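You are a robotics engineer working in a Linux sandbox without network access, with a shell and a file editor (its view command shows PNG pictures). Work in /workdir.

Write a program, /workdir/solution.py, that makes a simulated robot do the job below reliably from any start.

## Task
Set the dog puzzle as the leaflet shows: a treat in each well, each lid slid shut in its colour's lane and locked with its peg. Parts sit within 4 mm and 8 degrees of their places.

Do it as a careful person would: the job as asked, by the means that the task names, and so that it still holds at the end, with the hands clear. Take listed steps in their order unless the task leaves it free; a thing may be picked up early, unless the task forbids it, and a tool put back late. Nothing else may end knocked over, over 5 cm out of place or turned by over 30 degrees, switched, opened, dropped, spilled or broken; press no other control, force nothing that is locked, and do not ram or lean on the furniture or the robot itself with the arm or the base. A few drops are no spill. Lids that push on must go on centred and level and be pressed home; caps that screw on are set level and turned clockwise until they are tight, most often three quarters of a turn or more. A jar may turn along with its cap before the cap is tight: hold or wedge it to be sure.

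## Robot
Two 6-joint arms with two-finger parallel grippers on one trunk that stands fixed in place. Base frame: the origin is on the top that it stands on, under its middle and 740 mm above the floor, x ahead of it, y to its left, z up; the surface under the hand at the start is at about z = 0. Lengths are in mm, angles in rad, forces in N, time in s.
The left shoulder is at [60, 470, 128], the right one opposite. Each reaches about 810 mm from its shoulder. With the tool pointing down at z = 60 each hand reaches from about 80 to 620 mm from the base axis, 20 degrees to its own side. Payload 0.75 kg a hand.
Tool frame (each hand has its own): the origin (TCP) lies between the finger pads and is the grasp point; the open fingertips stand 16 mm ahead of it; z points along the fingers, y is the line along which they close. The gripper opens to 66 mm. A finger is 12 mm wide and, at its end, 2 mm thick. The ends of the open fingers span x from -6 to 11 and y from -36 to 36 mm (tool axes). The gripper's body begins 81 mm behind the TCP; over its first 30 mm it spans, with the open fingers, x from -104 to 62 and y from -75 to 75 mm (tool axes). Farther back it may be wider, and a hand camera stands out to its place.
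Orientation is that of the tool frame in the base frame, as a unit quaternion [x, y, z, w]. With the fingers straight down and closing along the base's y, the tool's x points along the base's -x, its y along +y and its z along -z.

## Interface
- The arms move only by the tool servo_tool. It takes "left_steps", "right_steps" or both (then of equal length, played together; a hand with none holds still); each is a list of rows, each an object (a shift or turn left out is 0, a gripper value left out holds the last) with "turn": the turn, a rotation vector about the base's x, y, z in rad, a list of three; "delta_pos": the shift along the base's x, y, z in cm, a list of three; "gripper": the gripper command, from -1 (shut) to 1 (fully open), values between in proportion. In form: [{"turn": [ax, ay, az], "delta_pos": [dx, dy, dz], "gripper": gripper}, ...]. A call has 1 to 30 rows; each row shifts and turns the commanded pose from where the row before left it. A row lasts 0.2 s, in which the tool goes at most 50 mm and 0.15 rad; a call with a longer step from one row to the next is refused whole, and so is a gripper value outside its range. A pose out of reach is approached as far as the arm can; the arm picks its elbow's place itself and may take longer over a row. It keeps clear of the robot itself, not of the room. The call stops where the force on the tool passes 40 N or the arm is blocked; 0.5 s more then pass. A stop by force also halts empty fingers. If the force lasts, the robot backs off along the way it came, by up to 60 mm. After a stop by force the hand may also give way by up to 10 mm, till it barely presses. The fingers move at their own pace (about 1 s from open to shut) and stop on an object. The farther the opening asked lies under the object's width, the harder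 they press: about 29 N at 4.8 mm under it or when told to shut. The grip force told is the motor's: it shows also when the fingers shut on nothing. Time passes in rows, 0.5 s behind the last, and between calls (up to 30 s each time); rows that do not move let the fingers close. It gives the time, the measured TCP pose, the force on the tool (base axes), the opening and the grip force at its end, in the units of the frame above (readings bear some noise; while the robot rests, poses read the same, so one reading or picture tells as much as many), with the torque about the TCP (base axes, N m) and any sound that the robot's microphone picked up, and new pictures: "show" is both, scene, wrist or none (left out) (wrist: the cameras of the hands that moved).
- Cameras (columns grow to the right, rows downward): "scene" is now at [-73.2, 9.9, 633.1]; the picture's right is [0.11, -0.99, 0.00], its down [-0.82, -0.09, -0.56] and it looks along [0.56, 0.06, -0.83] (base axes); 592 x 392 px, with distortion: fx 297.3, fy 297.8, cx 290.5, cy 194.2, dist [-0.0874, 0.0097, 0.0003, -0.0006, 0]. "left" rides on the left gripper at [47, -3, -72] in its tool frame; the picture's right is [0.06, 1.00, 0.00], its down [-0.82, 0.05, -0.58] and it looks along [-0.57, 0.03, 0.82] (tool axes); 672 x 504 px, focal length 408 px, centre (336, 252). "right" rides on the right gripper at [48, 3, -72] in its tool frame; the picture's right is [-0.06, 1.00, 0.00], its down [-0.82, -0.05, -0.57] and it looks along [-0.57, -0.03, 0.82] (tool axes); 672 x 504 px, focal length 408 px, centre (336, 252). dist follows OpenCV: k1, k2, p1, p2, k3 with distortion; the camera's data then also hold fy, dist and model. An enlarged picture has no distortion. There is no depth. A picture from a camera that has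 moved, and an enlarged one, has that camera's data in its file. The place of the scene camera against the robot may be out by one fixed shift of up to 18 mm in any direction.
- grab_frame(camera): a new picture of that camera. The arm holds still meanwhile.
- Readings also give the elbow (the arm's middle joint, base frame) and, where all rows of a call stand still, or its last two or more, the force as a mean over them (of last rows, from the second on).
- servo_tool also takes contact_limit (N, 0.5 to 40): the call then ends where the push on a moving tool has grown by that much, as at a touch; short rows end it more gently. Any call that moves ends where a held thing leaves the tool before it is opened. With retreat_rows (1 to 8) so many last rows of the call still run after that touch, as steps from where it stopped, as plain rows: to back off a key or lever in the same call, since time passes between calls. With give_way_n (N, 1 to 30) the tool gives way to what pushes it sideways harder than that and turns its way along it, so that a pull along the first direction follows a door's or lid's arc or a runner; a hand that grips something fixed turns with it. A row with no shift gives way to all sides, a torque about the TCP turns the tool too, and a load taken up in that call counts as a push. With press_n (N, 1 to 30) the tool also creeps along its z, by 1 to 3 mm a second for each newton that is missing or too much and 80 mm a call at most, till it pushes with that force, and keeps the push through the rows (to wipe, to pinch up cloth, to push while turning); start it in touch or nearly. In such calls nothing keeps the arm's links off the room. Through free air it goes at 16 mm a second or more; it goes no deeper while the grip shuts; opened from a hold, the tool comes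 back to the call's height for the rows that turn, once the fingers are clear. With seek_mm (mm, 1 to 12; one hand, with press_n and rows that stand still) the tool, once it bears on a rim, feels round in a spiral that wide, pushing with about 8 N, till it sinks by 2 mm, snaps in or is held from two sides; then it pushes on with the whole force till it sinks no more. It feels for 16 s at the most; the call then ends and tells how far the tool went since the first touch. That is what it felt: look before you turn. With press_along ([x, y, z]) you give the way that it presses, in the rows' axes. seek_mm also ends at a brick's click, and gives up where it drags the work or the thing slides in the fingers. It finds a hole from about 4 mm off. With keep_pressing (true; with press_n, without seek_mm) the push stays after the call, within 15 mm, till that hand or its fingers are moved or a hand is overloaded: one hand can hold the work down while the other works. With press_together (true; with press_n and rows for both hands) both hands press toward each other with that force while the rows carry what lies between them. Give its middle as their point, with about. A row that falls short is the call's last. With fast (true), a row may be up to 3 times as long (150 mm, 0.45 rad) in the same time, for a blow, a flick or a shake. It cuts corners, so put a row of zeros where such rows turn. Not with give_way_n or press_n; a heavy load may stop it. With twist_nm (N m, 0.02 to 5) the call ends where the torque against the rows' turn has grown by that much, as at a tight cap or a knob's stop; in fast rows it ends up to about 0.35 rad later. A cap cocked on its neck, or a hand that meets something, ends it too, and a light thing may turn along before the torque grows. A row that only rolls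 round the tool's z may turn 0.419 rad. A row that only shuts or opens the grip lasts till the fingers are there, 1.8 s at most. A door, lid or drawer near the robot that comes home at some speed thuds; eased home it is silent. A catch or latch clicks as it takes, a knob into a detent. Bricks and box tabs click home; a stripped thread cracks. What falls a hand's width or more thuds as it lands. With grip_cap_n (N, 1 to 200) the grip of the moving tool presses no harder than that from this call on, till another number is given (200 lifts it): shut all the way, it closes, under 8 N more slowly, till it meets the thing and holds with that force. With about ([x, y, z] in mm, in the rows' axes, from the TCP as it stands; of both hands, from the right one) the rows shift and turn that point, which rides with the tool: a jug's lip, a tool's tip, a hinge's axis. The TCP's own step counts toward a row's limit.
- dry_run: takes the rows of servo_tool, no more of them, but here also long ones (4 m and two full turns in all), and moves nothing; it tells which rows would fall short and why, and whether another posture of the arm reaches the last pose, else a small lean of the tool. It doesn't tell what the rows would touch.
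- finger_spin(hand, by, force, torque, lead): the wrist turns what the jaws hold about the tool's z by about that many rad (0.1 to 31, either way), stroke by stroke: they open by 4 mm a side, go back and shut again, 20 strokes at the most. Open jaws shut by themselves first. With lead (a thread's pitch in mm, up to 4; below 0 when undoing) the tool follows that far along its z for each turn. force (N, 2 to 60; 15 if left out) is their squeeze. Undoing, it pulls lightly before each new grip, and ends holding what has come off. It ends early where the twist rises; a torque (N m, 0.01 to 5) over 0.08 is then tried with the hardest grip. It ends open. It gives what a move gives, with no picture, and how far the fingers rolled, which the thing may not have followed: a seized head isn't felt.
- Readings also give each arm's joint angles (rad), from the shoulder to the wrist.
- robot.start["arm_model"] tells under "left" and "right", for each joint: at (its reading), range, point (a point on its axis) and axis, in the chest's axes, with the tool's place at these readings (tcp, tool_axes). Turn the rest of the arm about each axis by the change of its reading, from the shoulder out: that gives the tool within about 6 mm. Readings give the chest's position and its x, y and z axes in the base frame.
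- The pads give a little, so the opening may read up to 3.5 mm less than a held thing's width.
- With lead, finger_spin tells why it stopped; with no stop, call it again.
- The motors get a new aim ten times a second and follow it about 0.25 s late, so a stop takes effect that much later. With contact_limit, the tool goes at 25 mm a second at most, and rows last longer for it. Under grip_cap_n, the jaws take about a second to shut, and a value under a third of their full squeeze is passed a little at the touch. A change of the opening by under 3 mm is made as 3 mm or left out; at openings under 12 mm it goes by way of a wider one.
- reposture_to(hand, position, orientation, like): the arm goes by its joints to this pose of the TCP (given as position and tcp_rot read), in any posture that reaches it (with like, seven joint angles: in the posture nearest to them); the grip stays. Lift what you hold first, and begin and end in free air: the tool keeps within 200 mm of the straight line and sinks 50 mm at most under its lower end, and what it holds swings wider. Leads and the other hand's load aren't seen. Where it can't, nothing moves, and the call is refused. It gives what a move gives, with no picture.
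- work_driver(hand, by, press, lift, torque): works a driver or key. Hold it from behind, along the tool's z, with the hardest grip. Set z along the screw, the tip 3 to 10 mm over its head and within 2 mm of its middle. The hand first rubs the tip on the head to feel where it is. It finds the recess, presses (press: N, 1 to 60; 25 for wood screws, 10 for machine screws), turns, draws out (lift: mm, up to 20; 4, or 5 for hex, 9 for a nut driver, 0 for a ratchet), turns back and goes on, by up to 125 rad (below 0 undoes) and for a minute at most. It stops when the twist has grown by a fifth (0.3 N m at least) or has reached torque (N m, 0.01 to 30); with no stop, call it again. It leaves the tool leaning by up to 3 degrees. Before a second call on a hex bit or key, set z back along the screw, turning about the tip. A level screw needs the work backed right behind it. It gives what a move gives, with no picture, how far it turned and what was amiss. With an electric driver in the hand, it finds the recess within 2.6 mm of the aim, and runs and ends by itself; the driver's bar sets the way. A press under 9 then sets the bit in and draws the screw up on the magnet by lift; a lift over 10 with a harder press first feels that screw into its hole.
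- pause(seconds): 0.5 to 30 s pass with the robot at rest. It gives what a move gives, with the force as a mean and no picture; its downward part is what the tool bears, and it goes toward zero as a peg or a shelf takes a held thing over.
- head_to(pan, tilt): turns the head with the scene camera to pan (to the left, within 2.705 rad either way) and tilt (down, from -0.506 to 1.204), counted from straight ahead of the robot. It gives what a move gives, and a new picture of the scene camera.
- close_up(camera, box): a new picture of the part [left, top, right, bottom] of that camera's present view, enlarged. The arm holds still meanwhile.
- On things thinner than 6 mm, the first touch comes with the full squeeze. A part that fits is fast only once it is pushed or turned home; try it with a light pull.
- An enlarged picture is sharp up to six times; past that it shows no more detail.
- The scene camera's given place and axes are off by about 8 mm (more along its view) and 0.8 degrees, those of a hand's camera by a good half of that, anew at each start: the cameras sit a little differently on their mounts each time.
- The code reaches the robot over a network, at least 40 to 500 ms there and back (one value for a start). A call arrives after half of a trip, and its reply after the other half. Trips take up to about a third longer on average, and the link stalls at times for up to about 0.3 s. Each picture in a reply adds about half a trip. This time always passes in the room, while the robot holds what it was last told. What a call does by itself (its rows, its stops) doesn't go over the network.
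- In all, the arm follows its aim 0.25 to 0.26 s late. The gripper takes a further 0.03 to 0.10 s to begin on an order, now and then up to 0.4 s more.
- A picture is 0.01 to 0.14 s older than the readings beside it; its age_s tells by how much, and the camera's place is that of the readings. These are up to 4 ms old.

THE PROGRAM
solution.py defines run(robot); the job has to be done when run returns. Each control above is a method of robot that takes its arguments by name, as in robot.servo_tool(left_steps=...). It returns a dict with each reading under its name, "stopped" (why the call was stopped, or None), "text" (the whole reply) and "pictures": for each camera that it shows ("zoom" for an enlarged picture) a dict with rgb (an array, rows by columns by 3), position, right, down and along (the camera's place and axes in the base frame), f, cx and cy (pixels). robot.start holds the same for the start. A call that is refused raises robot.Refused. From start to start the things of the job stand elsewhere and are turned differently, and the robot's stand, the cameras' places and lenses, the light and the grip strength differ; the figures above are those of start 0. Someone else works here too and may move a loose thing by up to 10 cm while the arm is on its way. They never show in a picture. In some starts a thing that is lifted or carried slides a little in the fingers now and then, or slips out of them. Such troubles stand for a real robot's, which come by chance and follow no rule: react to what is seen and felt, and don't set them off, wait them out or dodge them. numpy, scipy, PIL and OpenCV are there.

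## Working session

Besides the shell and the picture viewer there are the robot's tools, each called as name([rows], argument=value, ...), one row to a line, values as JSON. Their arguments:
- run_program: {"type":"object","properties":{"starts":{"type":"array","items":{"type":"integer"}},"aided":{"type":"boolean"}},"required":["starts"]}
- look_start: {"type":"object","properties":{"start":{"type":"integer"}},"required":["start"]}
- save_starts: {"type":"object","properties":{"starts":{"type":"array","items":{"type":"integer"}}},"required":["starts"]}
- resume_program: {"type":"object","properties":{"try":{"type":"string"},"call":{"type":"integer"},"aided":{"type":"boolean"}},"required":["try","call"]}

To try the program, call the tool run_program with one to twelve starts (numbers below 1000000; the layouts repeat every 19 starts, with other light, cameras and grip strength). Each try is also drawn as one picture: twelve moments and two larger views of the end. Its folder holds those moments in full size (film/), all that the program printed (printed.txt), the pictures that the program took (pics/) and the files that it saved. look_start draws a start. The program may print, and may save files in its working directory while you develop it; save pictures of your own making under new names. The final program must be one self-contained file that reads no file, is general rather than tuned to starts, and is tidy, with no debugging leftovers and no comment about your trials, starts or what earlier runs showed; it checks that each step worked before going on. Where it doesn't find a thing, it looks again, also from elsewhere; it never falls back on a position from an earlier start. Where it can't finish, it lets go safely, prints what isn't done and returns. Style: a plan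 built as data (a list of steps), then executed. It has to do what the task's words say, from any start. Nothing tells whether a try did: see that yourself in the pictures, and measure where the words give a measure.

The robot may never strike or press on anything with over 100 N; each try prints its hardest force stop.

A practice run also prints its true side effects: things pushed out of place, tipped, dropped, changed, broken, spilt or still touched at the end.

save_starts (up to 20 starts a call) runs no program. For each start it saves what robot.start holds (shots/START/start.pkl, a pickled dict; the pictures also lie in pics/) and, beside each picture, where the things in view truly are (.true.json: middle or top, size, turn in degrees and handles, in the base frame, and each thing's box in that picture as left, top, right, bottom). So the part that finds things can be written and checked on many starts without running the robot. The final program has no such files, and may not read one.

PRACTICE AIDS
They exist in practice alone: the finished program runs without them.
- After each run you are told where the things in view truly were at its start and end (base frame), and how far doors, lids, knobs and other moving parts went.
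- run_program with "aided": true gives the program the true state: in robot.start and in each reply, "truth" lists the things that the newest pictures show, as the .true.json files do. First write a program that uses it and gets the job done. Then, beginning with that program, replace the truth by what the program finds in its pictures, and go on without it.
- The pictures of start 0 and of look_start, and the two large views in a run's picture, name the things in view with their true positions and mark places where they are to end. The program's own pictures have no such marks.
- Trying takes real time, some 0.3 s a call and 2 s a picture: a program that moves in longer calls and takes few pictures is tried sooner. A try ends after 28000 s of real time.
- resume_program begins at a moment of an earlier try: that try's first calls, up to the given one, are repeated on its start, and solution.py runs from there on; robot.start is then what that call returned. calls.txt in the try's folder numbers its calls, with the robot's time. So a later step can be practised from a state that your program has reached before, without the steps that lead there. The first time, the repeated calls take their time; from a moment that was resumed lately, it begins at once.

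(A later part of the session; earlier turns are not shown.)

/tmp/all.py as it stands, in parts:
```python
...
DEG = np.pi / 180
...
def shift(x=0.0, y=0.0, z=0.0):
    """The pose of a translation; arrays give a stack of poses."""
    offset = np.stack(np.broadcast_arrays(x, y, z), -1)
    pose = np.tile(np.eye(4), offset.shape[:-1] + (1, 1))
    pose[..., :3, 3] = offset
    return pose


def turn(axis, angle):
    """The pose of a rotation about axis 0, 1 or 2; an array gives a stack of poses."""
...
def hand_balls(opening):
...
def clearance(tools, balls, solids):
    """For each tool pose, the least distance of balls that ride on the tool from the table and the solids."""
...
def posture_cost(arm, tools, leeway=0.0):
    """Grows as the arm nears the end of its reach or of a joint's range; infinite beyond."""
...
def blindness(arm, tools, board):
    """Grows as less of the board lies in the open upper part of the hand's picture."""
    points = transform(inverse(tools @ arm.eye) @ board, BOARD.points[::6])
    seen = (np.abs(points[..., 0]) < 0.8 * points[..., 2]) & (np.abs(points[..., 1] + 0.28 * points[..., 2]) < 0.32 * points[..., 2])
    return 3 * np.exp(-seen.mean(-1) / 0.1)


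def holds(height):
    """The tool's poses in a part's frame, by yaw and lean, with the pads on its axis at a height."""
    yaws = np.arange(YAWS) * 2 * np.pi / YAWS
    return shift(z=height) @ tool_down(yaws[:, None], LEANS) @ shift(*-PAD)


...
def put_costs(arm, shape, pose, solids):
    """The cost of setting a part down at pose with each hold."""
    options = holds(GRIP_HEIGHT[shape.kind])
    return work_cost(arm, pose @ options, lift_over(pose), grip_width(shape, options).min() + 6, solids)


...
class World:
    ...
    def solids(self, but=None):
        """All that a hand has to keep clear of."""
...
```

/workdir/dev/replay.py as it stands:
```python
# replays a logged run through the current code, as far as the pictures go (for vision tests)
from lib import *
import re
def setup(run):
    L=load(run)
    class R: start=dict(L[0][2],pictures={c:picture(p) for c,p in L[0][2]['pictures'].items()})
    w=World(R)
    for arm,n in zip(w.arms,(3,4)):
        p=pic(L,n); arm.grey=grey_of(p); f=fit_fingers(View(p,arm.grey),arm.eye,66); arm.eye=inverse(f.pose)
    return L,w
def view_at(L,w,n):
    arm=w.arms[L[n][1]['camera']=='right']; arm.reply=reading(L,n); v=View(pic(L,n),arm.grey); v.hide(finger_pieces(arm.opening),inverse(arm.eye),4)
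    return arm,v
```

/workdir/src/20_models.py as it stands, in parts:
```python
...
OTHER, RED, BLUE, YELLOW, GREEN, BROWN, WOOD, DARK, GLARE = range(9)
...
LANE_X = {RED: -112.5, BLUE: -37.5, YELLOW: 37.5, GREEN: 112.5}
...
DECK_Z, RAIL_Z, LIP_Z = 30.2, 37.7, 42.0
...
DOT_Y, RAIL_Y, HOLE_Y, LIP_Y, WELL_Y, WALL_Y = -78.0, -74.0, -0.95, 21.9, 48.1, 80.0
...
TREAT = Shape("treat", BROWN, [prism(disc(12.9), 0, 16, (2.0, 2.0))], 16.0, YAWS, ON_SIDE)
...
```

View /workdir/dev/m.png

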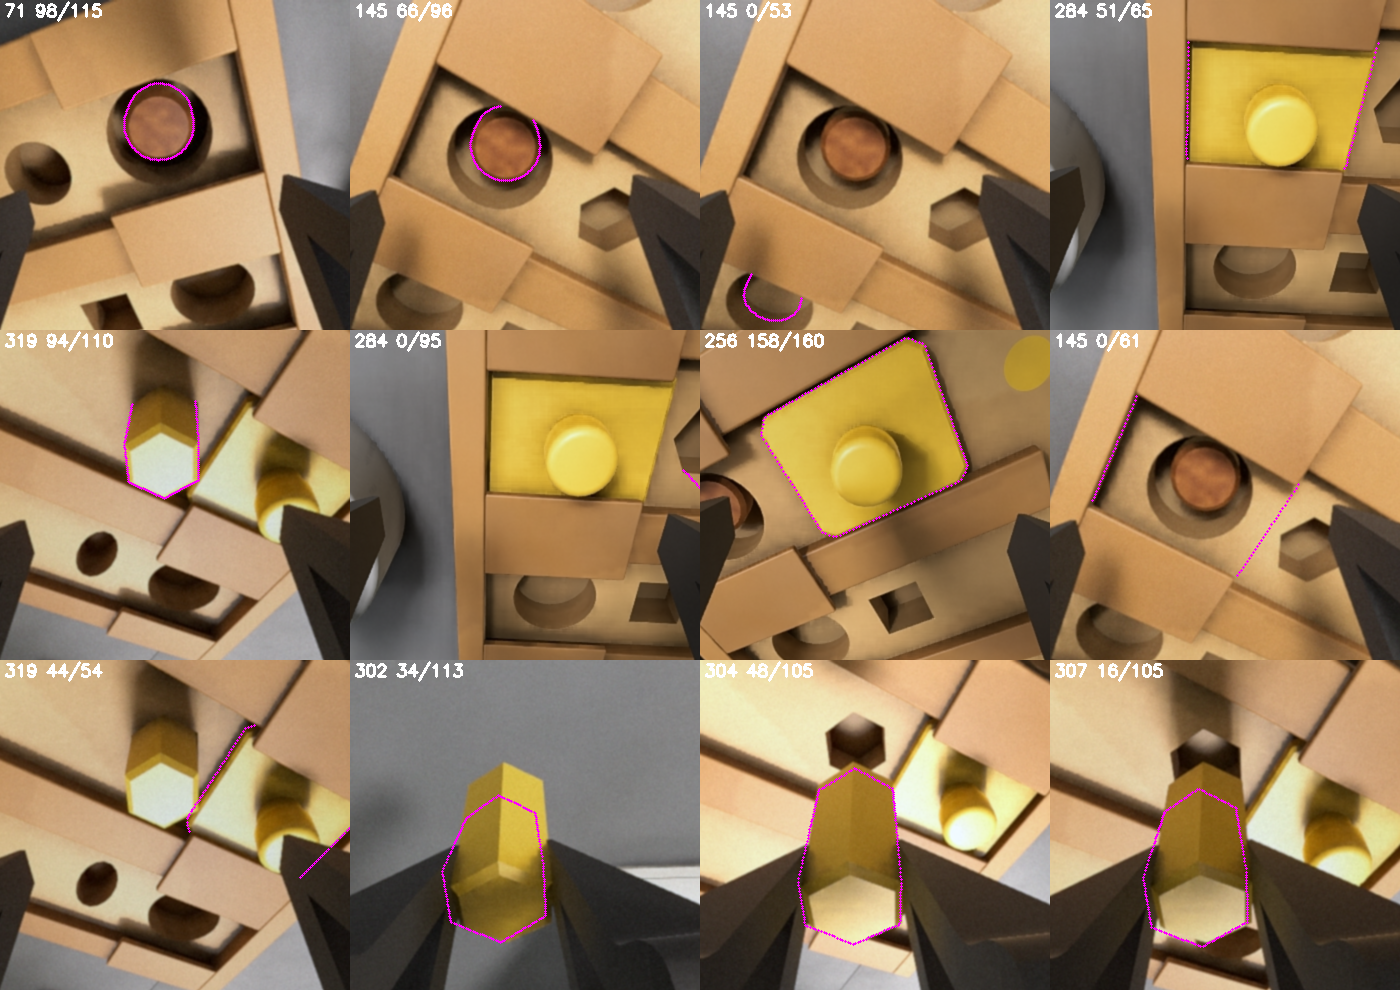

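```bash
cd /workdir/dev; cat t_plan.py; cat > t2.py <<'E'
from replay import *
L,w=setup('010')
w.board=shift(173.3,15.3,0)@turn(2,91.8*DEG)
arm=w.arms[1]; arm.errors[:6]=[1.2,.2,-.5,-.9,-2.1,-2.1]
np.set_printoptions(precision=1)
for lane in (RED,YELLOW):
    pose=w.board@shift(LANE_X[lane],WELL_Y,DECK_Z-9.5); H=holds(12.)[:,5:8]; T=pose@H
    print('post',posture_cost(arm,T).T)
    print('gap',clearance(T.reshape(-1,4,4),hand_balls(31.8),w.solids()).reshape(24,3).T)
    print('put',put_costs(arm,TREAT,pose,w.solids())[:,5:8].T)
    print('blind',blindness(arm,shift(z=15)@T,w.board).T)
E
python t2.py
```

```text
from lib import *
import pickle,json,time
def setup(i):
    st=pickle.load(open(f'../shots/{i}/start.pkl','rb'));tr=json.load(open(glob.glob(f'../shots/{i}/pics/*scene.true.json')[0]))
    tr={'truth':list(tr.values())[-1] if isinstance(tr,dict) else tr}
    class R:
        start=st
        class Refused(Exception): pass
        def dry_run(**k): return {'text':''}
    j=Job(R);j.board=truth_pose(find(tr,'board'));t=find(tr,'leaflet');j.leaflet=truth_pose(t) if t else shift(600,0)@turn(2,-1.6)
    for n,sh in NAMES.items():
        for p,t in zip([p for p in j.parts if p.shape is sh],[t for t in tr['truth'] if n in t['name']]): p.pose=truth_pose(t)
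    j.dish=np.array(find(tr,'dish')['centre'][:2]);return j
if __name__=='__main__':
  for i in (map(int,sys.argv[1:]) if sys.argv[1:] else range(19)):
    j=setup(i);s=f'{i}:';t0=time.time()
    for a in j.arms: s+=' v%d'%len(viewpoints(a,transform(j.board,[[x,0,DECK_Z] for x in(-70,0,70)]),240,j.solids(),40))
    for st in make_plan():
        if st.action=='slide_lid':
            [p for p in j.parts if p.shape is st.shape][0].seat=st.place;continue
        ps=[p for p in j.parts if p.shape is st.shape and p.seat is None and p.pose is not None]
        if not ps: s+=' ?';continue
        p=j.choose_part(st)
        try:
            c=j.plan_pick(p,st);direct=np.isfinite(work_cost(c.arm,(j.release_pose(st)@c.spin@c.hold)[None],lift_over(j.release_pose(st)),grip_width(p.shape,c.hold)+5,j.solids(p),2)[0]) and round(heading(c.spin)*p.shape.symmetry/2/np.pi,2)%1==0
            s+=f" {c.arm.side[0]}{c.cost:.1f}/{np.arccos(-c.hold[2,2])/DEG:.0f}"+('' if direct else 'S')
        except Setback as e: s+=' FAIL'
        p.seat=st.place;p.pose=None
    print(s,'%.0fs'%(time.time()-t0))
post [[0.  0.1 0.1 0.1 0.2 0.2 0.2 0.2 0.2 0.1 0.3 inf inf 0.2 0.2 0.2 0.2 0.2 0.2 0.2 0.1 0.1 0.1 0. ]
 [0.  0.  0.  0.  0.  0.  0.  0.  0.  0.1 0.6 inf inf 0.2 0.  0.  0.  0.  0.  0.  0.  0.  0.  0. ]
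 [0.1 0.1 0.2 0.2 0.2 0.2 0.2 0.2 0.2 0.2 1.  inf inf 0.5 0.2 0.1 0.2 0.2 0.2 0.2 0.2 0.1 0.1 0. ]]
gap [[ -0.2  -0.2  -5.5 -11.8 -10.8  -3.3  -2.5  -2.5  -2.5  -2.   -0.4  -0.2  -0.2  -0.2  -0.4  -2.   -2.5  -2.5  -2.5  -2.5  -2.5  -2.   -0.4  -0.2]
 [  0.5   0.5   0.5  -2.9  -3.4  -3.4  -3.4  -3.4  -3.4  -2.9   0.5   0.5   0.5   0.5   0.5  -2.9  -3.4  -3.4  -3.4  -3.4  -3.4  -2.9   0.5   0.5]
 [ -0.5  -0.5  -0.5  -1.9  -2.5  -2.5  -2.5  -2.5  -2.5  -1.9  -0.5  -0.5  -0.5  -0.5  -0.5  -1.9  -2.5  -2.5  -2.5  -2.5  -2.5  -1.9  -0.5  -0.5]]
put [[inf inf inf inf inf inf inf inf inf inf inf inf inf inf inf inf inf inf inf inf inf inf inf inf]
 [2.6 2.6 2.6 inf inf inf inf inf inf inf 3.7 inf inf 3.  2.6 inf inf inf inf inf inf inf 2.6 2.6]
 [inf inf inf inf inf inf inf inf inf inf inf inf inf inf inf inf inf inf inf inf inf inf inf inf]]
blind [[0.6 0.5 0.6 0.6 0.5 0.5 0.4 0.6 0.6 0.5 0.4 0.6 0.7 0.6 0.6 0.6 0.6 0.6 0.7 0.6 0.7 0.7 0.6 0.6]
 [0.6 0.6 0.5 0.5 0.6 0.5 0.4 0.6 0.7 0.5 0.4 0.6 0.6 0.6 0.5 0.5 0.4 0.5 0.7 0.6 0.6 0.6 0.6 0.5]
 [0.4 0.6 0.5 0.4 0.5 0.5 0.5 0.6 0.6 0.6 0.5 0.5 0.6 0.6 0.5 0.5 0.4 0.4 0.4 0.4 0.4 0.4 0.4 0.5]]
post [[1.7 1.4 1.  0.6 0.3 0.2 0.2 0.2 0.2 0.1 0.2 inf inf 0.3 0.2 0.2 0.2 0.2 0.2 0.4 0.7 1.1 1.5 1.7]
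 [0.1 0.1 0.1 0.1 0.  0.  0.  0.  0.  0.  0.3 inf inf 0.4 0.  0.  0.  0.  0.  0.  0.1 0.1 0.1 0.1]
 [0.1 0.1 0.2 0.2 0.2 0.2 0.2 0.3 0.5 0.9 1.4 inf inf 1.5 0.8 0.5 0.2 0.2 0.2 0.2 0.2 0.1 0.1 0. ]]
gap [[ -0.2  -0.2  -0.4  -2.   -2.5  -7.1 -20.4 -31.4 -28.7 -20.4  -1.4  -0.2  -0.2  -0.2  -0.4  -2.   -2.5  -2.5  -2.5  -2.5  -2.5  -2.   -0.4  -0.2]
 [  0.5   0.5   0.5  -2.9  -3.4  -3.4  -4.3 -13.  -12.3  -3.2   0.5   0.5   0.5   0.5   0.5  -2.9  -3.4  -3.4  -3.4  -3.4  -3.4  -2.9   0.5   0.5]
 [ -0.5  -0.5  -0.5  -1.9  -2.5  -2.5  -2.5  -2.5  -2.5  -1.9  -0.5  -0.5  -0.5  -0.5  -0.5  -1.9  -2.5  -2.5  -2.5  -2.5  -2.5  -1.9  -0.5  -0.5]]
put [[inf inf inf inf inf inf inf inf inf inf inf inf inf inf inf inf inf inf inf inf inf inf inf inf]
 [2.9 2.9 2.9 inf inf inf inf inf inf inf 3.3 inf inf 3.5 2.8 inf inf inf inf inf inf inf 2.9 2.9]
 [inf inf inf inf inf inf inf inf inf inf inf inf inf inf inf inf inf inf inf inf inf inf inf inf]]
blind [[0.6 0.6 0.5 0.4 0.4 0.3 0.3 0.3 0.3 0.4 0.4 0.4 0.6 0.6 0.5 0.4 0.4 0.3 0.3 0.4 0.4 0.4 0.5 0.6]
 [0.6 0.6 0.4 0.4 0.4 0.4 0.3 0.3 0.2 0.3 0.4 0.5 0.5 0.5 0.4 0.4 0.3 0.3 0.3 0.3 0.3 0.4 0.4 0.5]
 [0.5 0.5 0.4 0.4 0.3 0.3 0.3 0.3 0.3 0.3 0.4 0.4 0.5 0.5 0.4 0.4 0.3 0.2 0.2 0.2 0.3 0.3 0.4 0.5]]
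```

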